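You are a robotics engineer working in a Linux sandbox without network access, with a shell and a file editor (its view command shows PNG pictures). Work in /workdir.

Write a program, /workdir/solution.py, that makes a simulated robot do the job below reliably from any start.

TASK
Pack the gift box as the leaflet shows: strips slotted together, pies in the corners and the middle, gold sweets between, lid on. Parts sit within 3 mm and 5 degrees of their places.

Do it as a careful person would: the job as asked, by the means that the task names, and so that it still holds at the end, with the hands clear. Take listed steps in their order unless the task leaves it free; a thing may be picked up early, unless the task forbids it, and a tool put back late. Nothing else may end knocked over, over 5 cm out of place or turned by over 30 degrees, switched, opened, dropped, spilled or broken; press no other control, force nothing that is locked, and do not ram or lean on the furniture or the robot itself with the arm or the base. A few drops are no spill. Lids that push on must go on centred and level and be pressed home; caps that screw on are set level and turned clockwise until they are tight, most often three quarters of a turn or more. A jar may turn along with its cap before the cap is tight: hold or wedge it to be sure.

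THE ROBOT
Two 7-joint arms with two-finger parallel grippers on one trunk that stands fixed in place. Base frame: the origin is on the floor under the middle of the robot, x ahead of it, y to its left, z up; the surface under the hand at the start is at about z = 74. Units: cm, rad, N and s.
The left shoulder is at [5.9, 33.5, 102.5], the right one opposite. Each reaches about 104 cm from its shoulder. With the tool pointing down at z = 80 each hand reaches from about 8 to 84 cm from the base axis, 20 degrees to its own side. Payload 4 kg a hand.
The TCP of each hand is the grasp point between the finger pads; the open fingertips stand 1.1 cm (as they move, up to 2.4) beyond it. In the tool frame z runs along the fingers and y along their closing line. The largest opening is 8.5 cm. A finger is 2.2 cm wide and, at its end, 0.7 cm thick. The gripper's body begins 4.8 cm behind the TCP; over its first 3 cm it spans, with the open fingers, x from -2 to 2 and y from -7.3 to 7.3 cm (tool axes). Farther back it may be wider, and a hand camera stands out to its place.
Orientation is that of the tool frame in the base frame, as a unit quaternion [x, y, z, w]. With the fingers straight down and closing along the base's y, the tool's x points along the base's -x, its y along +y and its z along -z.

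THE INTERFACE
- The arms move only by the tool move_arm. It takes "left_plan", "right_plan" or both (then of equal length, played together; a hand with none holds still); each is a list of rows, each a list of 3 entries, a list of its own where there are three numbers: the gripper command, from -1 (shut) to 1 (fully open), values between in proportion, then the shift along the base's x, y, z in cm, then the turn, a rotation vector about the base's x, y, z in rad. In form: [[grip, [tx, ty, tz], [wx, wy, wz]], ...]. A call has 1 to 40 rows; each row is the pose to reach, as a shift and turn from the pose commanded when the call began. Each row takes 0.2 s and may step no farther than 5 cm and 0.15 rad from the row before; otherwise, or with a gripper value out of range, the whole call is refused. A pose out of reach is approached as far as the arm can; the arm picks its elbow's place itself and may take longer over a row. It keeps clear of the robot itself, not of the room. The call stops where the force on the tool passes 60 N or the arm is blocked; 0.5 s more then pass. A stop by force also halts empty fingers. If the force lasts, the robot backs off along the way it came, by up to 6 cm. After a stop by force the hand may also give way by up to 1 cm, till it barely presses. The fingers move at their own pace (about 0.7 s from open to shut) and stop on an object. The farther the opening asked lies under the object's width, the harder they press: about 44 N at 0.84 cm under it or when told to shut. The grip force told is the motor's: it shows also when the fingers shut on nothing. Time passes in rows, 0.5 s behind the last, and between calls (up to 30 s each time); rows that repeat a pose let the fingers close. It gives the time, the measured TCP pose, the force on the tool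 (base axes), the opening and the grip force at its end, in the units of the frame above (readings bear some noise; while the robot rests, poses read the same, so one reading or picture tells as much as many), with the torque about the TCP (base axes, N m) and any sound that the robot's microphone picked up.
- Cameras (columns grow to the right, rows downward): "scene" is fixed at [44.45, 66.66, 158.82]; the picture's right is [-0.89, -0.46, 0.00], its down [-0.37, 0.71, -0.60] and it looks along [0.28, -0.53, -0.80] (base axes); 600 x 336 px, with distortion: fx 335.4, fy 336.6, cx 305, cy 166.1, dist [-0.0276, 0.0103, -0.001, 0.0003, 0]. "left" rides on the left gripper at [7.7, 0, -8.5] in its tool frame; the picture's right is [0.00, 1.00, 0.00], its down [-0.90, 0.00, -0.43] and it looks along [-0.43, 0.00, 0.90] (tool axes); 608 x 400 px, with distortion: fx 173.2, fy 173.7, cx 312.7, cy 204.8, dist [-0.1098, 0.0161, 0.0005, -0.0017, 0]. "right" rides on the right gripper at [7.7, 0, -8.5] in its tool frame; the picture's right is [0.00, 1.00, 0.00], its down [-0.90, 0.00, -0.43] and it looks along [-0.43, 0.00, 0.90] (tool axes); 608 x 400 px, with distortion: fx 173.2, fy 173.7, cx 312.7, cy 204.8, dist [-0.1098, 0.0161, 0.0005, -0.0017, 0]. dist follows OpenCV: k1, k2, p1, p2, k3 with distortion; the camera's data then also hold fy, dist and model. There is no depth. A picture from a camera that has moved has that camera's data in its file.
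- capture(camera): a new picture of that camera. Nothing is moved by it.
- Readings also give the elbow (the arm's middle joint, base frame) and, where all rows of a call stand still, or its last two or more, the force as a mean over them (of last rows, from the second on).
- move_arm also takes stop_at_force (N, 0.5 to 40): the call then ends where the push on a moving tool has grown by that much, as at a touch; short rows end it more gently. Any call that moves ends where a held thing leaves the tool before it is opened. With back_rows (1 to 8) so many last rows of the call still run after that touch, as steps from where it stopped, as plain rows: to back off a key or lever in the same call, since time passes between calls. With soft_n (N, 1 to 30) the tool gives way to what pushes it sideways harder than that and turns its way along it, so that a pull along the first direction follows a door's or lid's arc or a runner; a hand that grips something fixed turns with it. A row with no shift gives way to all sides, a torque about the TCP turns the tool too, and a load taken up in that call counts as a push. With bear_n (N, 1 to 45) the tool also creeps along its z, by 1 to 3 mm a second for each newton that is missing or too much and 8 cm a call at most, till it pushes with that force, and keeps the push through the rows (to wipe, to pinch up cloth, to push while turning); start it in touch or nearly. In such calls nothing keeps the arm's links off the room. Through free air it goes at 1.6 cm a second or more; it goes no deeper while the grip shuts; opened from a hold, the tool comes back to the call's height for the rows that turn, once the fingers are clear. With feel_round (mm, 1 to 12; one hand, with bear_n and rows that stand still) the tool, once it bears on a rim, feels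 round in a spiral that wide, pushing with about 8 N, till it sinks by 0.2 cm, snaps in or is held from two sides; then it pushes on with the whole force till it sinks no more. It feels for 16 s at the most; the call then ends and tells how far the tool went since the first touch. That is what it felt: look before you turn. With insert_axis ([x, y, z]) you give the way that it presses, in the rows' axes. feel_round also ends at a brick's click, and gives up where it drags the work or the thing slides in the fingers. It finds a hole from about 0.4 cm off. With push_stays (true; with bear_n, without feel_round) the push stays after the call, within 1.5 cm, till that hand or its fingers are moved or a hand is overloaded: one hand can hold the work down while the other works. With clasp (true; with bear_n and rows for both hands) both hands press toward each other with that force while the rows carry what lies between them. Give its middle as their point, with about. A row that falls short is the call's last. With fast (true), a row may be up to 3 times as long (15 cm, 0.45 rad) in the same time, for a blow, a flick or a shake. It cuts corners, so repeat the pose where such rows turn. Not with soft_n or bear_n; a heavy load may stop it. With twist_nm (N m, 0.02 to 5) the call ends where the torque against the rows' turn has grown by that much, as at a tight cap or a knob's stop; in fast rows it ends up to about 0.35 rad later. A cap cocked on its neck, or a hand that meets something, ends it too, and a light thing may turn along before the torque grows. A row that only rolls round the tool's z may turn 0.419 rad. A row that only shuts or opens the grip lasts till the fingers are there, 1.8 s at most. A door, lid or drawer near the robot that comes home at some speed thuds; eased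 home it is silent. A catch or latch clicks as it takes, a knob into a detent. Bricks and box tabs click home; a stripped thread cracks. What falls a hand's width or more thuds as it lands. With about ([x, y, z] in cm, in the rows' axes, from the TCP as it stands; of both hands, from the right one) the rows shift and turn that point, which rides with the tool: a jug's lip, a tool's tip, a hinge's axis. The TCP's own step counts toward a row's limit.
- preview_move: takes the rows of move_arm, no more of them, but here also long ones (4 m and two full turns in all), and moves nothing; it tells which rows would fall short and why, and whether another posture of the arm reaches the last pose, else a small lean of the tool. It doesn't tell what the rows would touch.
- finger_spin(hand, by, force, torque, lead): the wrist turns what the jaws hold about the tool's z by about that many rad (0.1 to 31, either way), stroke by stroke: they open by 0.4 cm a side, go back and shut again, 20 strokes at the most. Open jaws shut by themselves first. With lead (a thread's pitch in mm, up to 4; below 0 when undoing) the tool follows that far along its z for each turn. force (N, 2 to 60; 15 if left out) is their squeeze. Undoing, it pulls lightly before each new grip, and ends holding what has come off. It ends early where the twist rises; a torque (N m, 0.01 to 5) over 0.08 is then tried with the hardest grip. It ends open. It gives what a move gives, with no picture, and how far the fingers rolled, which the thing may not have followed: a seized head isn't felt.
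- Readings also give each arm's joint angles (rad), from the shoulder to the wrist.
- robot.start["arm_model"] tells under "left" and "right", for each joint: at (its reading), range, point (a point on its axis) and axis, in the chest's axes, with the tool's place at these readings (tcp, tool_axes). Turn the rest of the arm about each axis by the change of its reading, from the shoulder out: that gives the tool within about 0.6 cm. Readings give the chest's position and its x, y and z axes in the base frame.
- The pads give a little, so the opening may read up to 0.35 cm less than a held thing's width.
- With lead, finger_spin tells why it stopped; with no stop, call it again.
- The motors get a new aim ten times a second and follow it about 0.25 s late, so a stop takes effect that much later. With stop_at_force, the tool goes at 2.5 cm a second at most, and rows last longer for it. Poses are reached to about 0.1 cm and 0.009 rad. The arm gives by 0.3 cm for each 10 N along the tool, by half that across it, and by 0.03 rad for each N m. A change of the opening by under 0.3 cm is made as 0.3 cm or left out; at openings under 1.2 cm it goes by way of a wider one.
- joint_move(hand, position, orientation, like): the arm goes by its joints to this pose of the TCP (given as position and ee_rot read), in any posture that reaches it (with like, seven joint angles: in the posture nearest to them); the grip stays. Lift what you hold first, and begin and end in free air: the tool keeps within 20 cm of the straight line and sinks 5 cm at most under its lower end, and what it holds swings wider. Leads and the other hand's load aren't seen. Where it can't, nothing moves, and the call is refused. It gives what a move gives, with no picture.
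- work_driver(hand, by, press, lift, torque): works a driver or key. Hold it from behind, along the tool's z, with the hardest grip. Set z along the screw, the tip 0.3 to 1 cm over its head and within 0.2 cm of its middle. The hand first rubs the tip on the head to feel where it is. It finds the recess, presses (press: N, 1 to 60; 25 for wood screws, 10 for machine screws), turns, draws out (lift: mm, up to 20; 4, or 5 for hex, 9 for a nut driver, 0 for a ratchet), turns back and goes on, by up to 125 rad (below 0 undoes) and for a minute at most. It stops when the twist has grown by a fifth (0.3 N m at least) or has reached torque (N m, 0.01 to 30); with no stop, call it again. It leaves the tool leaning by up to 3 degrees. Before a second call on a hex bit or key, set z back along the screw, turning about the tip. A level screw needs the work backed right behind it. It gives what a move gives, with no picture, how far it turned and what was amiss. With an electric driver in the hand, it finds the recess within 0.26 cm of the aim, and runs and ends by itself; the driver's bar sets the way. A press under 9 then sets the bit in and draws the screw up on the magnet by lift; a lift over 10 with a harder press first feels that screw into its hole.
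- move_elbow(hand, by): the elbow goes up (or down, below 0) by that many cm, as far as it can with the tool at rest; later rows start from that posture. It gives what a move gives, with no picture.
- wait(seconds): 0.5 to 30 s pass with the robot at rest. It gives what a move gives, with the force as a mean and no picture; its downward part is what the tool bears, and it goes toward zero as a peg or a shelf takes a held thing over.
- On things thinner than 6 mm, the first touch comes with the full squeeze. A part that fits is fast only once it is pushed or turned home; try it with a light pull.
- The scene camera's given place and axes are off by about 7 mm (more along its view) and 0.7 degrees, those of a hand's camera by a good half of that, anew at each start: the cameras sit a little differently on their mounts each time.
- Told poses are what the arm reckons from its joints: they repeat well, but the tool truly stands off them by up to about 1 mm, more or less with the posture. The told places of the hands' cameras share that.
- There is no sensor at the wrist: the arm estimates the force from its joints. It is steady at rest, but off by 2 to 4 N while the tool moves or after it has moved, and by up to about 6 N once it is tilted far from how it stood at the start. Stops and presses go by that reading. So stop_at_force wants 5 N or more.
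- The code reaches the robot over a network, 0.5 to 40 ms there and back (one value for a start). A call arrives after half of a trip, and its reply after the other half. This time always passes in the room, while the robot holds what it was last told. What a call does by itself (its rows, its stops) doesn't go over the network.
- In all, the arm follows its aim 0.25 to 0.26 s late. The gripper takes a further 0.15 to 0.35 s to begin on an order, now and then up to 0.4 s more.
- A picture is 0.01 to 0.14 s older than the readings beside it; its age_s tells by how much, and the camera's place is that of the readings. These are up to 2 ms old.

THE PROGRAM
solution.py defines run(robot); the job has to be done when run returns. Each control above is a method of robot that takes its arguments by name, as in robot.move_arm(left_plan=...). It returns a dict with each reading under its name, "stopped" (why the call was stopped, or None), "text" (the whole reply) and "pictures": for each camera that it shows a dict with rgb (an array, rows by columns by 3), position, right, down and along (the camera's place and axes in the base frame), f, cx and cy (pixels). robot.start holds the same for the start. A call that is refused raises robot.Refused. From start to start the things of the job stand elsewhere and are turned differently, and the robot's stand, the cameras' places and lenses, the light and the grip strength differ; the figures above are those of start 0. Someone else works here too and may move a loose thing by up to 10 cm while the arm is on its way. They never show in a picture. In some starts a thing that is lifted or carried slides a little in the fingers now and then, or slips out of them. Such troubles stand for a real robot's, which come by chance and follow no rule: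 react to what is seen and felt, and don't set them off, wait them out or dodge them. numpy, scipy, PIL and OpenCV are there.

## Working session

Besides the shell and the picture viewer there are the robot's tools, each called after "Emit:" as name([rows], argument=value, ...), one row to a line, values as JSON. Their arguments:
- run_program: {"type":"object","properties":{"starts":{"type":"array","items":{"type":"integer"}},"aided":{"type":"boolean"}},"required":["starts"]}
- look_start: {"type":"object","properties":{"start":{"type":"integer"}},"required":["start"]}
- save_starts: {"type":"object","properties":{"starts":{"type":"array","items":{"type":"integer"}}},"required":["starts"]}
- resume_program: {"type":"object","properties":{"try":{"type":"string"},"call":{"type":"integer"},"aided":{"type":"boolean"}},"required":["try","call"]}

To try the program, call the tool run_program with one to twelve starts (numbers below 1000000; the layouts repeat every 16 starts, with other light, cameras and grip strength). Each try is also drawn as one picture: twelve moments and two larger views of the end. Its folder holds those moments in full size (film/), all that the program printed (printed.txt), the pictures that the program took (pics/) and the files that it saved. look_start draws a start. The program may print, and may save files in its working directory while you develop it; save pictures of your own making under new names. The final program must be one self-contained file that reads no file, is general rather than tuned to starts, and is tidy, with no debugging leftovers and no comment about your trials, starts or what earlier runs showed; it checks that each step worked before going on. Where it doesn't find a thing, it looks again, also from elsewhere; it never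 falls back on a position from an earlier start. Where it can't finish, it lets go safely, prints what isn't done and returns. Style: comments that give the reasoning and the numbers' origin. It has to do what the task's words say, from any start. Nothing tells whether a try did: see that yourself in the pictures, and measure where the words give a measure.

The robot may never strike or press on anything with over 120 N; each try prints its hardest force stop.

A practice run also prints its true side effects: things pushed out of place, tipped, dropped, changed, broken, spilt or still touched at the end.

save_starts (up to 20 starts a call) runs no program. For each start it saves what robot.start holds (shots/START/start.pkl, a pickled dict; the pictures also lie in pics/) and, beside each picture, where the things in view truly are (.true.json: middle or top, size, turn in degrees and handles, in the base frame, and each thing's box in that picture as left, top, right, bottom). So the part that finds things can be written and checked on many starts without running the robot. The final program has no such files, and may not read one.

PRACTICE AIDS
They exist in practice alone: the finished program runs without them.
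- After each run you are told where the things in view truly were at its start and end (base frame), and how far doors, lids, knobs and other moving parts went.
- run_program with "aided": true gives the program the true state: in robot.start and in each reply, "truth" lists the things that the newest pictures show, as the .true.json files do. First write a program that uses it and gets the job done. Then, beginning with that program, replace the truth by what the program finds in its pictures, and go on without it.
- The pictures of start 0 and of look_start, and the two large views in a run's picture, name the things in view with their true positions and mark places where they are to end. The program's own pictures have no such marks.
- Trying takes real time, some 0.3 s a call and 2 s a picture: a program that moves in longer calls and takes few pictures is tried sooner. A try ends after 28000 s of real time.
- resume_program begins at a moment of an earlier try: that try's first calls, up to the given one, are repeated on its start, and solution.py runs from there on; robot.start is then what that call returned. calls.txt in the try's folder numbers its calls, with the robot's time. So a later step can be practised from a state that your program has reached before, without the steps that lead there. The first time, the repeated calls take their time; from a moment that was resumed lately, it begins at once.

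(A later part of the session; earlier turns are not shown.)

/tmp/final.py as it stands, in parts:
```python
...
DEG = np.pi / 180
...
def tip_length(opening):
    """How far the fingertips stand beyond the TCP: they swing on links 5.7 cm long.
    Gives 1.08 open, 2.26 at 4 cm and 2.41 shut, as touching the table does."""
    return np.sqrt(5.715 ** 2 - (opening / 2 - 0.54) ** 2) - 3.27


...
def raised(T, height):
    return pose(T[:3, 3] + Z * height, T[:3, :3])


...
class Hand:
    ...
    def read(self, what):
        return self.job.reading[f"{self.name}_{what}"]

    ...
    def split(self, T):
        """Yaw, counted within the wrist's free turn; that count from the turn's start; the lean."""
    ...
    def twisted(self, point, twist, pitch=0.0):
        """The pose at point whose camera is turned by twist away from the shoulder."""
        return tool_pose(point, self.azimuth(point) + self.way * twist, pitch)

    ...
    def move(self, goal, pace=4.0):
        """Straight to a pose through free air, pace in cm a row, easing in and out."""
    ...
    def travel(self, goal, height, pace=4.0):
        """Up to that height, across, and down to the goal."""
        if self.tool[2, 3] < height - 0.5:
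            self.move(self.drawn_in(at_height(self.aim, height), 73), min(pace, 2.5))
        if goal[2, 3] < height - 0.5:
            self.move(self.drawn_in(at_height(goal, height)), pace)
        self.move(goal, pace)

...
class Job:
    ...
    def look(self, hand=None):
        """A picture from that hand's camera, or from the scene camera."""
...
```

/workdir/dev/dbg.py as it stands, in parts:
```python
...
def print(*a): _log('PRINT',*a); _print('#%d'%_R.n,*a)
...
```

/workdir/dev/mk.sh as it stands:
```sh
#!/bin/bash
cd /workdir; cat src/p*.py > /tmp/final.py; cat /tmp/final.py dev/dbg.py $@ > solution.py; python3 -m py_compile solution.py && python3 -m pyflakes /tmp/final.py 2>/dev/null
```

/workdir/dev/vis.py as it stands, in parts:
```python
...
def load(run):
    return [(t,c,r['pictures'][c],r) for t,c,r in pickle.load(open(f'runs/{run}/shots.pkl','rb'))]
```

```bash
cd /workdir && cat > dev/e9.py <<'E'

def _exp(robot):
    import time
    job=Job(robot); h=job.right; raw=robot.r
    T=[t for t in robot.start['truth'] if 'pie' in t['name']]
    pies=[np.array(t['centre']) for t in T]
    def call(a,dz=0):
        t=job.reading['time']
        job.reading=robot.move_arm(right_plan=[[2*a/8.5-1,[0,0,dz],[0,0,0]]]); h.asked=a
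        return '%.1fs:%.2f/%.1f%s'%(job.reading['time']-t,h.opening,h.read('grasp_force'),'!' if job.reading['stopped'] else '')
    pv=raw.preview_move(right_plan=[[1,[0,0,1],[0,0,0]]]); _print(list(pv))
    def sample():
        r=raw.capture(camera='scene'); return r['time'],r['right_grip_width'],r['right_grasp_force']
    for k,(pre,n) in enumerate([(4.9,6),(4.0,6),(3.78,6),(4.9,6)]):
        p=pies[k]; h.asked=4.9
        G=h.twisted(np.array([p[0],p[1],74.8+1.1+tip_length(3.4)]),25*DEG)
        h.travel(raised(G,2.2),G[2,3]+2.2); job.look(h)
        t=min([t for t in _R.last_truth if 'pie' in t['name']],key=lambda t:np.linalg.norm(np.array(t['centre'][:2])-p[:2]))
        G[:2,3]=t['centre'][:2]; h.move(raised(G,2.2)); h.move(G,0.8)
        for i in range(n):
            call(4.9,.2)
            if pre<4.8: call(pre)
            t0=job.reading['time']; o=call(3.4,-.2); S=[]
            for j in range(9): time.sleep(.06); S.append(sample())
            job.reading=robot.wait(seconds=.5)
            _print(pre,o,' '.join('%.2f/%.0f'%s[1:] for s in S),'t%.1f'%(S[-1][0]-t0),'end %.2f/%.1f'%(h.opening,h.read('grasp_force')))
        call(4.9)
_run=_exp
E
dev/mk.sh dev/e9.py
```

```text
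(no output)
```

Emit:
run_program(starts=[3], aided=true)

```text
start 3: the program ran to its end; ended at 7 s after 8 calls; force stops 0; side effects: gift pie0 is still touched; picture: runs/018_start3/film.png
truly, at the start (base frame, cm): wooden gift box middle [66.5, 8.4, 76.1], turned -89.0 degrees; slotted card strip middle [53.0, 31.6, 75.7], turned -86.0 degrees; slotted card strip middle [56.6, 31.8, 75.7], turned -86.0 degrees; slotted card strip middle [60.2, 32.1, 75.7], turned -86.0 degrees; slotted card strip middle [63.8, 32.3, 75.7], turned -86.0 degrees; little pie middle [59.9, -14.3, 76.2], turned -96.0 degrees; foil wrapped sweet middle [65.6, -29.4, 76.1], turned -59.0 degrees; little pie middle [59.2, -21.5, 76.2], turned -22.0 degrees; foil wrapped sweet middle [74.3, -15.8, 76.1], turned 15.0 degrees; little pie middle [58.5, -28.7, 76.2], turned 52.0 degrees; foil wrapped sweet middle [73.5, -23.0, 76.1], turned 89.0 degrees; little pie middle [67.1, -15.1, 76.2], turned 126.0 degrees; foil wrapped sweet middle [72.8, -30.1, 76.1], turned 163.0 degrees; little pie middle [66.4, -22.2, 76.2], turned -160.0 degrees; gift box lid middle [87.8, 26.5, 75.5], turned -99.0 degrees; slate board middle [66.4, -22.2, 74.4], turned -96.0 degrees
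truly, at the end (base frame, cm): wooden gift box middle [66.5, 8.4, 76.1], turned -89.0 degrees; slotted card strip middle [53.0, 31.6, 75.7], turned -86.0 degrees; slotted card strip middle [56.6, 31.8, 75.7], turned -86.0 degrees; slotted card strip middle [60.2, 32.1, 75.7], turned -86.0 degrees; slotted card strip middle [63.8, 32.3, 75.7], turned -86.0 degrees; little pie middle [59.9, -14.3, 76.2], turned -96.0 degrees; foil wrapped sweet middle [65.6, -29.4, 76.1], turned -59.0 degrees; little pie middle [59.2, -21.5, 76.2], turned -22.0 degrees; foil wrapped sweet middle [74.3, -15.8, 76.1], turned 15.0 degrees; little pie middle [58.5, -28.7, 76.2], turned 52.0 degrees; foil wrapped sweet middle [73.5, -23.0, 76.1], turned 89.0 degrees; little pie middle [67.1, -15.1, 76.2], turned 126.0 degrees; foil wrapped sweet middle [72.8, -30.1, 76.1], turned 163.0 degrees; little pie middle [66.4, -22.2, 76.2], turned -160.0 degrees; gift box lid middle [87.8, 26.5, 75.5], turned -99.0 degrees; slate board middle [66.4, -22.2, 74.4], turned -96.0 degrees
['stopped', 'text', 'every row is in reach', 'truth', 'pictures']
Traceback (most recent call last):
  File "solution.py", line 1264, in run
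    try: _run(_R)
         ~~~~^^^^
  File "solution.py", line 1292, in _exp
    for j in range(9): time.sleep(.06); S.append(sample())
                                                 ~~~~~~^^
  File "solution.py", line 1281, in sample
    r=raw.capture(camera='scene'); return r['time'],r['right_grip_width'],r['right_grasp_force']
                                          ~^^^^^^^^
KeyError: 'time'

calls 6 real 12
```

```bash
cd /workdir && python3 - <<'E'
import pickle
rec=pickle.load(open('/workdir/runs/018_start3/rec.pkl','rb'))
for name,kw,o in rec:
    if name=='capture': print(list(o), o['text'][:600], {k:v for k,v in o['pictures']['right'].items() if k!='rgb'}); break
E
python3 - <<'E'
p='/workdir/dev/e9.py'; s=open(p).read()
s=s.replace("r=raw.capture(camera='scene'); return r['time'],r['right_grip_width'],r['right_grasp_force']","robot.capture(camera='right')")
s=s.replace("' '.join('%.2f/%.0f'%s[1:] for s in S),'t%.1f'%(S[-1][0]-t0),","'t%.1f'%(job.reading['time']-t0),")
s=s.replace("    pv=raw.preview_move(right_plan=[[1,[0,0,1],[0,0,0]]]); _print(list(pv))\n","")
open(p,'w').write(s)
E
dev/mk.sh dev/e9.py
```

```text
['stopped', 'text', 'taken', 'truth', 'pictures'] taken {'position': array([ 52.2 , -13.57,  88.92]), 'right': array([0.0962, 0.9953, 0.0018]), 'down': array([ 0.8999, -0.0877,  0.4273]), 'along': array([ 0.4255, -0.0395, -0.9041]), 'f': 173.2, 'cx': 312.7, 'cy': 204.8, 'fy': 173.7, 'dist': array([-0.1098,  0.0161,  0.0005, -0.0017,  0.    ]), 'model': 'radial', 'age_s': 0.045}
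```

Emit:
run_program(starts=[3], aided=true)

```text
start 3: the program ran to its end; ended at 145 s after 323 calls; force stops 0; side effects: none; picture: runs/019_start3/film.png
truly, at the start (base frame, cm): wooden gift box middle [66.5, 8.4, 76.1], turned -89.0 degrees; slotted card strip middle [53.0, 31.6, 75.7], turned -86.0 degrees; slotted card strip middle [56.6, 31.8, 75.7], turned -86.0 degrees; slotted card strip middle [60.2, 32.1, 75.7], turned -86.0 degrees; slotted card strip middle [63.8, 32.3, 75.7], turned -86.0 degrees; little pie middle [59.9, -14.3, 76.2], turned -96.0 degrees; foil wrapped sweet middle [65.6, -29.4, 76.1], turned -59.0 degrees; little pie middle [59.2, -21.5, 76.2], turned -22.0 degrees; foil wrapped sweet middle [74.3, -15.8, 76.1], turned 15.0 degrees; little pie middle [58.5, -28.7, 76.2], turned 52.0 degrees; foil wrapped sweet middle [73.5, -23.0, 76.1], turned 89.0 degrees; little pie middle [67.1, -15.1, 76.2], turned 126.0 degrees; foil wrapped sweet middle [72.8, -30.1, 76.1], turned 163.0 degrees; little pie middle [66.4, -22.2, 76.2], turned -160.0 degrees; gift box lid middle [87.8, 26.5, 75.5], turned -99.0 degrees; slate board middle [66.4, -22.2, 74.4], turned -96.0 degrees
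truly, at the end (base frame, cm): wooden gift box middle [66.5, 8.4, 76.1], turned -89.0 degrees; slotted card strip middle [53.0, 31.6, 75.7], turned -86.0 degrees; slotted card strip middle [56.6, 31.8, 75.7], turned -86.0 degrees; slotted card strip middle [60.2, 32.1, 75.7], turned -86.0 degrees; slotted card strip middle [63.8, 32.3, 75.7], turned -86.0 degrees; little pie middle [59.9, -14.2, 76.2], turned -96.0 degrees; foil wrapped sweet middle [65.6, -29.4, 76.1], turned -59.0 degrees; little pie middle [59.2, -21.4, 76.2], turned -22.0 degrees; foil wrapped sweet middle [74.3, -15.8, 76.1], turned 15.0 degrees; little pie middle [58.4, -28.6, 76.2], turned 53.0 degrees; foil wrapped sweet middle [73.5, -23.0, 76.1], turned 89.0 degrees; little pie middle [67.1, -15.0, 76.2], turned 127.0 degrees; foil wrapped sweet middle [72.8, -30.1, 76.1], turned 163.0 degrees; little pie middle [66.4, -22.2, 76.2], turned -160.0 degrees; gift box lid middle [87.8, 26.5, 75.5], turned -99.0 degrees; slate board middle [66.4, -22.2, 74.4], turned -96.0 degrees
4.9 1.2s:3.12/15.9 t3.3 end 3.48/1.1
4.9 1.3s:3.45/1.0 t3.3 end 3.45/0.7
4.9 1.3s:3.40/1.6 t3.3 end 3.40/1.7
4.9 1.2s:3.45/1.1 t3.3 end 3.45/1.4
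4.9 1.2s:3.40/1.9 t3.3 end 3.40/1.4
4.9 1.3s:3.40/1.9 t3.4 end 3.40/1.8
4.0 1.3s:3.48/2.7 t3.3 end 3.48/2.4
4.0 1.2s:3.33/4.5 t3.3 end 3.33/4.5
4.0 1.2s:3.05/16.5 t3.3 end 3.48/0.9
4.0 1.3s:3.45/1.7 t3.3 end 3.45/1.3
4.0 1.3s:3.40/1.9 t3.3 end 3.40/2.0
4.0 1.3s:3.45/1.6 t3.3 end 3.45/1.2
3.78 0.8s:3.15/17.1 t2.8 end 3.52/1.0
3.78 1.6s:4.05/1.5! t3.7 end 3.48/1.7
3.78 1.2s:3.40/2.4 t3.3 end 3.40/2.1
3.78 1.3s:3.35/3.1 t3.3 end 3.35/2.1
3.78 1.3s:3.48/1.6 t3.3 end 3.48/2.0
3.78 1.3s:3.40/2.5 t3.3 end 3.40/2.2
4.9 1.4s:3.05/14.7 t3.4 end 3.52/1.1
4.9 1.2s:3.48/1.6 t3.3 end 3.45/1.3
4.9 1.3s:3.00/13.5 t3.4 end 3.48/0.9
4.9 1.3s:3.45/1.5 t3.3 end 3.45/1.2
4.9 1.3s:3.40/2.4 t3.3 end 3.40/2.4
4.9 1.2s:3.45/1.5 t3.3 end 3.45/1.2
calls 323 real 458
```

```bash
cd /workdir && cat > /tmp/a.py <<'E'
import pickle,numpy as np,cv2
rec=pickle.load(open('runs/019_start3/rec.pkl','rb'))
def im(o): return cv2.imdecode(o['pictures']['right']['rgb'],1).astype(float)
caps=[n for n,r in enumerate(rec) if r[0]=='capture']
cv2.imwrite('/tmp/m.png',np.hstack([im(rec[n][2])[150:330,200:430,::-1] for n in caps[1:5]]).astype(np.uint8).repeat(2,0).repeat(2,1))
for n in caps[1:3]: print(n,rec[n][2]['pictures']['right']['age_s'])
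print([ (n,r[0],r[2].get('time')) for n,r in enumerate(rec[:20])])
E
python3 /tmp/a.py
```

```text
7 0.044
8 0.044
[(0, 'start', 0.0), (1, 'move_arm', 2.5), (2, 'capture', None), (3, 'move_arm', 3.3), (4, 'move_arm', 4.6), (5, 'move_arm', 5.4), (6, 'move_arm', 6.6), (7, 'capture', None), (8, 'capture', None), (9, 'capture', None), (10, 'capture', None), (11, 'capture', None), (12, 'capture', None), (13, 'capture', None), (14, 'capture', None), (15, 'capture', None), (16, 'wait', 8.7), (17, 'move_arm', 9.9), (18, 'move_arm', 11.2), (19, 'capture', None)]
```

View /tmp/m.png

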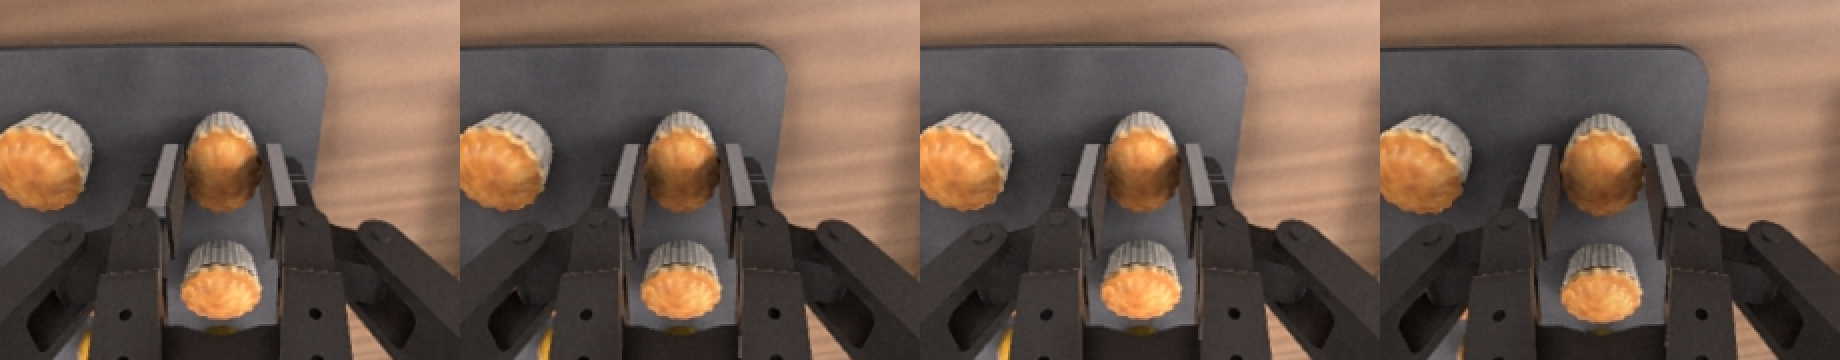

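```bash
cd /workdir && cat > /tmp/a.py <<'E'
import pickle,numpy as np,cv2
rec=pickle.load(open('runs/019_start3/rec.pkl','rb'))
def im(o): return cv2.imdecode(o['pictures']['right']['rgb'],1).astype(np.float32)
def gap(I):
    # shift of the two finger bodies (rows 280..325) relative to a reference picture
    out=[]
    for x0,x1 in ((250,290),(335,375)):
        t=REF[270:330,x0:x1]; r=cv2.matchTemplate(I[268:332,x0-25:x1+25],t,cv2.TM_CCOEFF_NORMED).max(0); k=np.clip(r.argmax(),1,len(r)-2)
        out.append(k-25+0.5*(r[k-1]-r[k+1])/(r[k-1]-2*r[k]+r[k+1]))
    return out[1]-out[0]
REF=im(rec[15][2]); g49=gap(im(rec[2][2])); k=(4.9-3.48)/g49
for n,r in enumerate(rec):
    if r[0]=='wait':
        m=rec[n-10][2]
        print('%.2f | %.2f/%4.1f |'%(rec[n-11][2]['right_grip_width'],m['right_grip_width'],m['right_grasp_force']),' '.join('%.2f'%(3.48+k*gap(im(rec[j][2]))) for j in range(n-9,n)),'| %.2f/%.1f'%(r[2]['right_grip_width'],r[2]['right_grasp_force']))
E
python3 /tmp/a.py
```

```text
4.92 | 3.12/15.9 | 3.01 2.96 2.95 3.46 3.45 3.46 3.47 3.48 3.48 | 3.48/1.1
4.95 | 3.45/ 1.0 | 3.45 3.45 3.45 3.45 3.45 3.45 3.45 3.45 3.45 | 3.45/0.7
4.92 | 3.40/ 1.6 | 3.40 3.39 3.39 3.39 3.39 3.39 3.40 3.40 3.40 | 3.40/1.7
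4.88 | 3.45/ 1.1 | 3.45 3.45 3.45 3.45 3.45 3.45 3.45 3.45 3.45 | 3.45/1.4
4.92 | 3.40/ 1.9 | 3.38 3.38 3.38 3.38 3.38 3.38 3.38 3.38 3.38 | 3.40/1.4
4.95 | 3.40/ 1.9 | 3.39 3.39 3.39 3.39 3.39 3.39 3.39 3.39 3.39 | 3.40/1.8
4.08 | 3.48/ 2.7 | 3.47 3.47 3.47 3.47 3.47 3.47 3.47 3.47 3.47 | 3.48/2.4
4.05 | 3.33/ 4.5 | 3.26 3.26 3.26 3.26 3.26 3.26 3.26 3.26 3.26 | 3.33/4.5
4.05 | 3.05/16.5 | 2.98 2.90 2.89 3.46 3.46 3.46 3.47 3.48 3.49 | 3.48/0.9
3.95 | 3.45/ 1.7 | 3.45 3.44 3.44 3.44 3.44 3.44 3.44 3.44 3.44 | 3.45/1.3
4.00 | 3.40/ 1.9 | 3.40 3.39 3.39 3.39 3.38 3.38 3.38 3.38 3.38 | 3.40/2.0
3.95 | 3.45/ 1.6 | 3.45 3.45 3.44 3.44 3.44 3.44 3.44 3.44 3.44 | 3.45/1.2
3.85 | 3.15/17.1 | 3.01 2.97 2.93 3.60 3.60 3.48 3.48 3.49 3.49 | 3.52/1.0
3.75 | 4.05/ 1.5 | 3.60 3.56 3.50 3.48 3.47 3.47 3.46 3.46 3.46 | 3.48/1.7
3.85 | 3.40/ 2.4 | 3.37 3.37 3.37 3.37 3.37 3.37 3.37 3.37 3.37 | 3.40/2.1
3.75 | 3.35/ 3.1 | 3.32 3.32 3.32 3.32 3.32 3.31 3.31 3.31 3.32 | 3.35/2.1
3.75 | 3.48/ 1.6 | 3.46 3.46 3.46 3.46 3.46 3.46 3.46 3.46 3.46 | 3.48/2.0
3.85 | 3.40/ 2.5 | 3.37 3.37 3.37 3.37 3.37 3.37 3.37 3.37 3.37 | 3.40/2.2
4.95 | 3.05/14.7 | 2.98 2.95 3.62 3.57 3.47 3.48 3.49 3.50 3.50 | 3.52/1.1
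4.88 | 3.48/ 1.6 | 3.47 3.47 3.46 3.46 3.46 3.46 3.46 3.46 3.46 | 3.45/1.3
4.95 | 3.00/13.5 | 2.97 3.27 3.69 3.48 3.47 3.49 3.50 3.50 3.50 | 3.48/0.9
4.88 | 3.45/ 1.5 | 3.46 3.46 3.46 3.46 3.46 3.46 3.46 3.46 3.46 | 3.45/1.2
4.92 | 3.40/ 2.4 | 3.42 3.41 3.41 3.40 3.40 3.40 3.40 3.40 3.41 | 3.40/2.4
4.88 | 3.45/ 1.5 | 3.46 3.46 3.46 3.46 3.45 3.46 3.46 3.45 3.45 | 3.45/1.2
```

```bash
cd /workdir && cat > dev/e9.py <<'E'

def _exp(robot):
    job=Job(robot); h=job.right
    T=[t for t in robot.start['truth'] if 'pie' in t['name']]
    pies=[np.array(t['centre']) for t in T]
    def call(asks):
        t=job.reading['time']
        job.reading=robot.move_arm(right_plan=[[2*a/8.5-1,[0,0,0],[0,0,0]] for a in asks]); h.asked=asks[-1]
        dt=job.reading['time']-t; g=h.read('grasp_force')
        bad=g>6 or h.opening<asks[-1]-0.25 or bool(job.reading['stopped'])
        return '%.2f/%.1f%s%s'%(h.opening,g,'*' if bad else '','L' if dt>1.65 else ''),bad
    plans=[(4.1,[[3.6]]),(4.9,[[3.6]]),(4.3,[[3.85],[3.65]]),(4.1,[[3.4,3.52]]),(4.1,[[3.52]])]
    for k,(pre,plan) in enumerate(plans):
        p=pies[k]; h.asked=4.9
        G=h.twisted(np.array([p[0],p[1],74.8+1.1+tip_length(3.4)]),25*DEG)
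        h.travel(raised(G,2.2),G[2,3]+2.2); job.look(h)
        t=min([t for t in _R.last_truth if 'pie' in t['name']],key=lambda t:np.linalg.norm(np.array(t['centre'][:2])-p[:2]))
        G[:2,3]=t['centre'][:2]; h.move(raised(G,2.2)); h.move(G,0.8)
        out=[]; fails=0
        for n in range(20):
            call([pre]); rs=[call(a) for a in plan]
            out.append('>'.join(r[0] for r in rs)); fails+=any(r[1] for r in rs)
            if fails>1: break
        call([4.9])
        _print(pre,plan,' '.join(out))
_run=_exp
E
dev/mk.sh dev/e9.py
```

```text
(no output)
```

Emit:
run_program(starts=[3], aided=true)

```text
start 3: the program ran to its end; ended at 218 s after 183 calls; force stops 0; side effects: none; picture: runs/020_start3/film.png
truly, at the start (base frame, cm): wooden gift box middle [66.5, 8.4, 76.1], turned -89.0 degrees; slotted card strip middle [53.0, 31.6, 75.7], turned -86.0 degrees; slotted card strip middle [56.6, 31.8, 75.7], turned -86.0 degrees; slotted card strip middle [60.2, 32.1, 75.7], turned -86.0 degrees; slotted card strip middle [63.8, 32.3, 75.7], turned -86.0 degrees; little pie middle [59.9, -14.3, 76.2], turned -96.0 degrees; foil wrapped sweet middle [65.6, -29.4, 76.1], turned -59.0 degrees; little pie middle [59.2, -21.5, 76.2], turned -22.0 degrees; foil wrapped sweet middle [74.3, -15.8, 76.1], turned 15.0 degrees; little pie middle [58.5, -28.7, 76.2], turned 52.0 degrees; foil wrapped sweet middle [73.5, -23.0, 76.1], turned 89.0 degrees; little pie middle [67.1, -15.1, 76.2], turned 126.0 degrees; foil wrapped sweet middle [72.8, -30.1, 76.1], turned 163.0 degrees; little pie middle [66.4, -22.2, 76.2], turned -160.0 degrees; gift box lid middle [87.8, 26.5, 75.5], turned -99.0 degrees; slate board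 middle [66.4, -22.2, 74.4], turned -96.0 degrees
truly, at the end (base frame, cm): wooden gift box middle [66.5, 8.4, 76.1], turned -89.0 degrees; slotted card strip middle [53.0, 31.6, 75.7], turned -86.0 degrees; slotted card strip middle [56.6, 31.8, 75.7], turned -86.0 degrees; slotted card strip middle [60.2, 32.1, 75.7], turned -86.0 degrees; slotted card strip middle [63.8, 32.3, 75.7], turned -86.0 degrees; little pie middle [60.0, -14.3, 76.2], turned -96.0 degrees; foil wrapped sweet middle [65.6, -29.4, 76.1], turned -59.0 degrees; little pie middle [59.2, -21.4, 76.2], turned -22.0 degrees; foil wrapped sweet middle [74.3, -15.8, 76.1], turned 15.0 degrees; little pie middle [58.6, -28.6, 76.2], turned 52.0 degrees; foil wrapped sweet middle [73.5, -23.0, 76.1], turned 89.0 degrees; little pie middle [67.3, -15.0, 76.2], turned 126.0 degrees; foil wrapped sweet middle [72.8, -30.1, 76.1], turned 163.0 degrees; little pie middle [66.3, -22.1, 76.2], turned -160.0 degrees; gift box lid middle [87.8, 26.5, 75.5], turned -99.0 degrees; slate board middle [66.4, -22.2, 74.4], turned -96.0 degrees
4.1 [[3.6]] 3.65/1.8 3.67/1.6 3.60/2.5 3.12/10.2* 3.55/1.4 3.12/10.9*
4.9 [[3.6]] 3.52/2.3 3.65/1.1*L 3.65/0.1*L
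4.3 [[3.85], [3.65]] 3.88/0.7>3.73/0.1*L 3.85/0.3>3.65/1.6 3.88/0.0>3.65/1.4 3.92/0.1>3.65/1.6 3.92/0.0>3.67/1.2 3.88/0.5>3.65/1.4 3.92/0.0>3.65/1.8 3.92/0.1>3.65/1.1 3.85/0.7>3.65/1.5 3.88/0.0>3.65/0.9 3.85/0.5>3.65/2.0 3.88/0.1>3.67/1.8 3.88/0.5>3.65/1.4 3.92/0.0>3.67/0.8 3.88/0.7>3.65/2.0 3.85/0.1>3.65/1.4 3.88/0.0>3.67/1.2 3.88/0.1>3.65/1.3 3.85/0.6>3.65/1.4 3.88/0.2>3.67/1.0
4.1 [[3.4, 3.52]] 3.65/1.5L 3.60/1.2*L 3.48/1.7 3.73/0.9L 3.48/2.3 3.52/0.8 3.48/1.6 3.48/2.0 3.67/1.2L 3.67/0.6L 3.52/2.1 3.48/2.4 3.48/1.7 3.67/1.0L 3.48/2.0 3.67/0.9L 3.65/1.8L 3.48/2.1 3.45/1.8 3.67/0.9L
4.1 [[3.52]] 3.60/1.0*L 3.52/2.2 3.60/1.8 3.52/1.4 3.55/1.7 3.55/2.2 3.60/1.3 3.52/2.0 3.52/1.6 3.60/2.1 3.55/3.2 3.60/1.4 3.55/1.7 3.60/1.6 3.52/1.8 3.55/3.1 3.60/2.0 3.55/0.8*L
calls 183 real 453
```

```bash
cd /workdir && cat > dev/e9.py <<'E'

def _exp(robot):
    job=Job(robot); h=job.right; raw=robot.r
    T=[t for t in robot.start['truth'] if 'pie' in t['name']]
    pies=[np.array(t['centre']) for t in T]
    sgn=[1]; keep=[]
    def call(a,moving=False):
        t=job.reading['time']; kw={}
        if moving: sgn[0]*=-1; kw=dict(left_plan=[[1,[0,0,sgn[0]*1.0],[0,0,0]]])
        job.reading=robot.move_arm(right_plan=[[2*a/8.5-1,[0,0,0],[0,0,0]]],**kw); h.asked=a
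        return '%.1fs:%.2f/%.1f%s'%(job.reading['time']-t,h.opening,h.read('grasp_force'),'!' if job.reading['stopped'] else '')
    for k in range(5):
        p=pies[k]; h.asked=4.9
        G=h.twisted(np.array([p[0],p[1],74.8+1.1+tip_length(3.4)]),25*DEG)
        h.travel(raised(G,2.2),G[2,3]+2.2); job.look(h)
        t=min([t for t in _R.last_truth if 'pie' in t['name']],key=lambda t:np.linalg.norm(np.array(t['centre'][:2])-p[:2]))
        G[:2,3]=t['centre'][:2]; h.move(raised(G,2.2)); h.move(G,0.8)
        for i in range(5):
            call(4.2); t0=job.reading['time']; o=call(3.5,True)
            S=[raw.capture(camera='right')['pictures']['right']['rgb'][260:340,220:410].copy() for j in range(12)]
            job.reading=robot.wait(seconds=.5)
            keep.append((k,o,S,job.reading['time']-t0,h.opening,h.read('grasp_force')))
        call(4.9)
    _pk.dump(keep,open('keep.pkl','wb'))
_run=_exp
E
dev/mk.sh dev/e9.py
```

```text
(no output)
```

Emit:
run_program(starts=[3], aided=true)

```text
start 3: the program ran to its end; ended at 129 s after 404 calls; force stops 0; side effects: none; picture: runs/021_start3/film.png
truly, at the start (base frame, cm): wooden gift box middle [66.5, 8.4, 76.1], turned -89.0 degrees; slotted card strip middle [53.0, 31.6, 75.7], turned -86.0 degrees; slotted card strip middle [56.6, 31.8, 75.7], turned -86.0 degrees; slotted card strip middle [60.2, 32.1, 75.7], turned -86.0 degrees; slotted card strip middle [63.8, 32.3, 75.7], turned -86.0 degrees; little pie middle [59.9, -14.3, 76.2], turned -96.0 degrees; foil wrapped sweet middle [65.6, -29.4, 76.1], turned -59.0 degrees; little pie middle [59.2, -21.5, 76.2], turned -22.0 degrees; foil wrapped sweet middle [74.3, -15.8, 76.1], turned 15.0 degrees; little pie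 middle [58.5, -28.7, 76.2], turned 52.0 degrees; foil wrapped sweet middle [73.5, -23.0, 76.1], turned 89.0 degrees; little pie middle [67.1, -15.1, 76.2], turned 126.0 degrees; foil wrapped sweet middle [72.8, -30.1, 76.1], turned 163.0 degrees; little pie middle [66.4, -22.2, 76.2], turned -160.0 degrees; gift box lid middle [87.8, 26.5, 75.5], turned -99.0 degrees; slate board middle [66.4, -22.2, 74.4], turned -96.0 degrees
truly, at the end (base frame, cm): wooden gift box middle [66.5, 8.4, 76.1], turned -89.0 degrees; slotted card strip middle [53.0, 31.6, 75.7], turned -86.0 degrees; slotted card strip middle [56.6, 31.8, 75.7], turned -86.0 degrees; slotted card strip middle [60.2, 32.1, 75.7], turned -86.0 degrees; slotted card strip middle [63.8, 32.3, 75.7], turned -86.0 degrees; little pie middle [62.1, -16.3, 76.2], turned -95.0 degrees; foil wrapped sweet middle [65.6, -29.4, 76.1], turned -59.0 degrees; little pie middle [59.2, -21.4, 76.2], turned -21.0 degrees; foil wrapped sweet middle [74.3, -15.8, 76.1], turned 15.0 degrees; little pie middle [58.5, -28.6, 76.2], turned 52.0 degrees; foil wrapped sweet middle [73.5, -23.0, 76.1], turned 89.0 degrees; little pie middle [67.1, -15.0, 76.2], turned 126.0 degrees; foil wrapped sweet middle [72.8, -30.1, 76.1], turned 163.0 degrees; little pie middle [66.4, -22.1, 76.2], turned -160.0 degrees; gift box lid middle [87.8, 26.5, 75.5], turned -99.0 degrees; slate board middle [66.4, -22.2, 74.4], turned -96.0 degrees
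calls 104 real 447
```

```bash
cd /workdir && cat > /tmp/a.py <<'E'
import pickle,numpy as np,cv2
K=pickle.load(open('runs/021_start3/keep.pkl','rb'))
def gap(I,REF):
    I=I.astype(np.float32); out=[]
    for x0,x1 in ((30,70),(115,155)):
        t=REF[10:70,x0:x1].astype(np.float32); r=cv2.matchTemplate(I[8:72,x0-25:x1+25],t,cv2.TM_CCOEFF_NORMED).max(0); k=np.clip(r.argmax(),1,len(r)-2)
        out.append(k-25+0.5*(r[k-1]-r[k+1])/(r[k-1]-2*r[k]+r[k+1]))
    return out[1]-out[0]
REF=K[0][2][-1]; w0=K[0][4]
for k,o,S,dt,w,g in K:
    print(k,o.ljust(16),' '.join('%.2f'%(w0+gap(I,REF)/22.) for I in S),'| %.1f %.2f/%.1f'%(dt,w,g))
E
python3 /tmp/a.py
```

```text
0 1.3s:3.48/2.9    3.48 3.48 3.48 3.48 3.48 3.48 3.48 3.48 3.48 3.48 3.48 3.48 | 2.9 3.48/3.3
0 1.3s:3.48/3.6    3.48 3.48 3.48 3.48 3.48 3.48 3.48 3.48 3.48 3.48 3.48 3.48 | 2.8 3.48/3.1
0 1.2s:3.48/3.1    3.48 3.48 3.48 3.48 3.48 3.48 3.48 3.48 3.48 3.48 3.48 3.48 | 2.8 3.48/3.5
0 1.2s:3.45/3.7    3.46 3.46 3.46 3.46 3.46 3.46 3.46 3.46 3.46 3.46 3.46 3.46 | 2.8 3.45/3.5
0 1.3s:3.60/1.7    3.57 3.57 3.57 3.57 3.57 3.57 3.57 3.57 3.57 3.57 3.57 3.57 | 2.9 3.60/2.1
1 1.2s:3.12/14.8   3.19 3.18 3.14 3.12 3.11 3.11 3.23 3.31 3.72 3.37 3.71 3.35 | 2.8 3.55/0.9
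1 1.2s:3.45/1.0    3.31 3.31 3.31 3.30 3.30 3.30 3.30 3.30 3.30 3.30 3.30 3.30 | 2.8 3.48/1.1
1 1.2s:3.45/1.8    3.31 3.31 3.30 3.31 3.30 3.30 3.30 3.30 3.30 3.30 3.31 3.30 | 2.8 3.45/1.4
1 1.3s:3.48/1.7    3.31 3.31 3.31 3.31 3.31 3.31 3.31 3.31 3.31 3.31 3.31 3.31 | 2.9 3.48/1.0
1 1.3s:3.45/1.5    3.30 3.30 3.30 3.30 3.30 3.30 3.30 3.30 3.30 3.30 3.30 3.30 | 2.9 3.45/1.6
2 1.4s:3.55/4.8    3.51 3.50 3.47 3.37 3.31 3.28 3.21 3.19 3.18 3.16 3.14 3.24 | 2.9 3.60/1.0
2 1.3s:3.48/2.0    3.48 3.48 3.48 3.48 3.48 3.48 3.48 3.48 3.47 3.48 3.48 3.48 | 2.8 3.48/1.9
2 1.2s:3.52/2.1    3.52 3.51 3.51 3.51 3.51 3.51 3.51 3.51 3.51 3.51 3.51 3.51 | 2.8 3.52/2.1
2 1.2s:3.55/2.0    3.56 3.56 3.56 3.56 3.56 3.56 3.56 3.56 3.56 3.56 3.56 3.56 | 2.8 3.55/1.2
2 1.2s:3.48/1.7    3.49 3.49 3.49 3.49 3.49 3.49 3.49 3.49 3.49 3.49 3.49 3.49 | 2.8 3.48/2.2
3 1.2s:3.15/15.6   3.27 3.23 3.20 3.18 3.18 3.55 3.75 3.79 3.79 3.79 3.75 3.61 | 2.8 3.60/1.8
3 1.2s:3.55/1.6    3.56 3.56 3.56 3.56 3.56 3.56 3.56 3.56 3.56 3.56 3.56 3.56 | 2.8 3.55/1.7
3 1.5s:3.00/10.8   3.13 3.28 3.74 3.81 3.80 3.80 3.57 3.56 3.56 3.56 3.57 3.57 | 3.0 3.55/0.5
3 1.3s:3.52/0.9    3.55 3.55 3.55 3.55 3.55 3.55 3.55 3.55 3.55 3.55 3.55 3.55 | 2.8 3.52/0.9
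3 1.3s:3.48/1.5    3.51 3.50 3.50 3.50 3.50 3.50 3.50 3.50 3.50 3.50 3.50 3.50 | 2.8 3.48/1.1
4 1.2s:3.20/15.0   3.24 3.19 3.17 3.17 3.14 3.13 3.16 3.31 3.56 3.55 3.55 3.55 | 2.8 3.60/0.7
4 1.3s:3.55/1.4    3.55 3.55 3.55 3.55 3.55 3.55 3.55 3.55 3.55 3.55 3.55 3.55 | 2.9 3.55/1.3
4 1.3s:3.12/12.8   3.19 3.14 3.12 3.17 3.58 3.69 3.69 3.69 3.69 3.68 3.69 3.69 | 2.9 3.52/1.8
4 2.0s:3.55/1.8    3.55 3.55 3.55 3.55 3.55 3.55 3.55 3.55 3.55 3.55 3.55 3.55 | 3.6 3.55/1.3
4 1.3s:3.48/2.1    3.47 3.47 3.47 3.47 3.47 3.46 3.46 3.46 3.46 3.46 3.46 3.46 | 2.9 3.45/1.7
```

```bash
cd /workdir && grep -h "w0.00" runs/015_start5/log.txt | awk '{print $8,$9}' | head -12 | tr '\n' ';'; echo; python3 - <<'E'
import pickle,glob
for f in sorted(glob.glob('/workdir/runs/0*/log.pkl')):
    try:
        L=pickle.load(open(f,'rb')); g=[]
        for e in L:
            for r in (e if isinstance(e,(tuple,list)) else [e]):
                if isinstance(r,dict):
                    for h in('left','right'):
                        if r.get(h+'_grasp_force',0)>15: g.append((h[0],round(r[h+'_grip_width'],1),round(r[h+'_grasp_force'])))
        if g: print(f.split('/')[-2],sorted(set(g))[::max(1,len(set(g))//6)])
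    except Exception as x: print(f,x)
E
```

```text
w0.00/0.68 g28.4;w0.00/0.68 g29.2;w0.00/0.00 g21.4;w0.00/0.00 g21.2;w0.00/0.00 g19.8;w0.00/0.00 g21.6;w0.00/0.27 g23.9;w0.00/0.27 g24.1;w0.00/0.27 g24.4;w0.00/0.27 g24.2;w0.00/0.27 g24.5;w0.00/0.27 g23.7;
```

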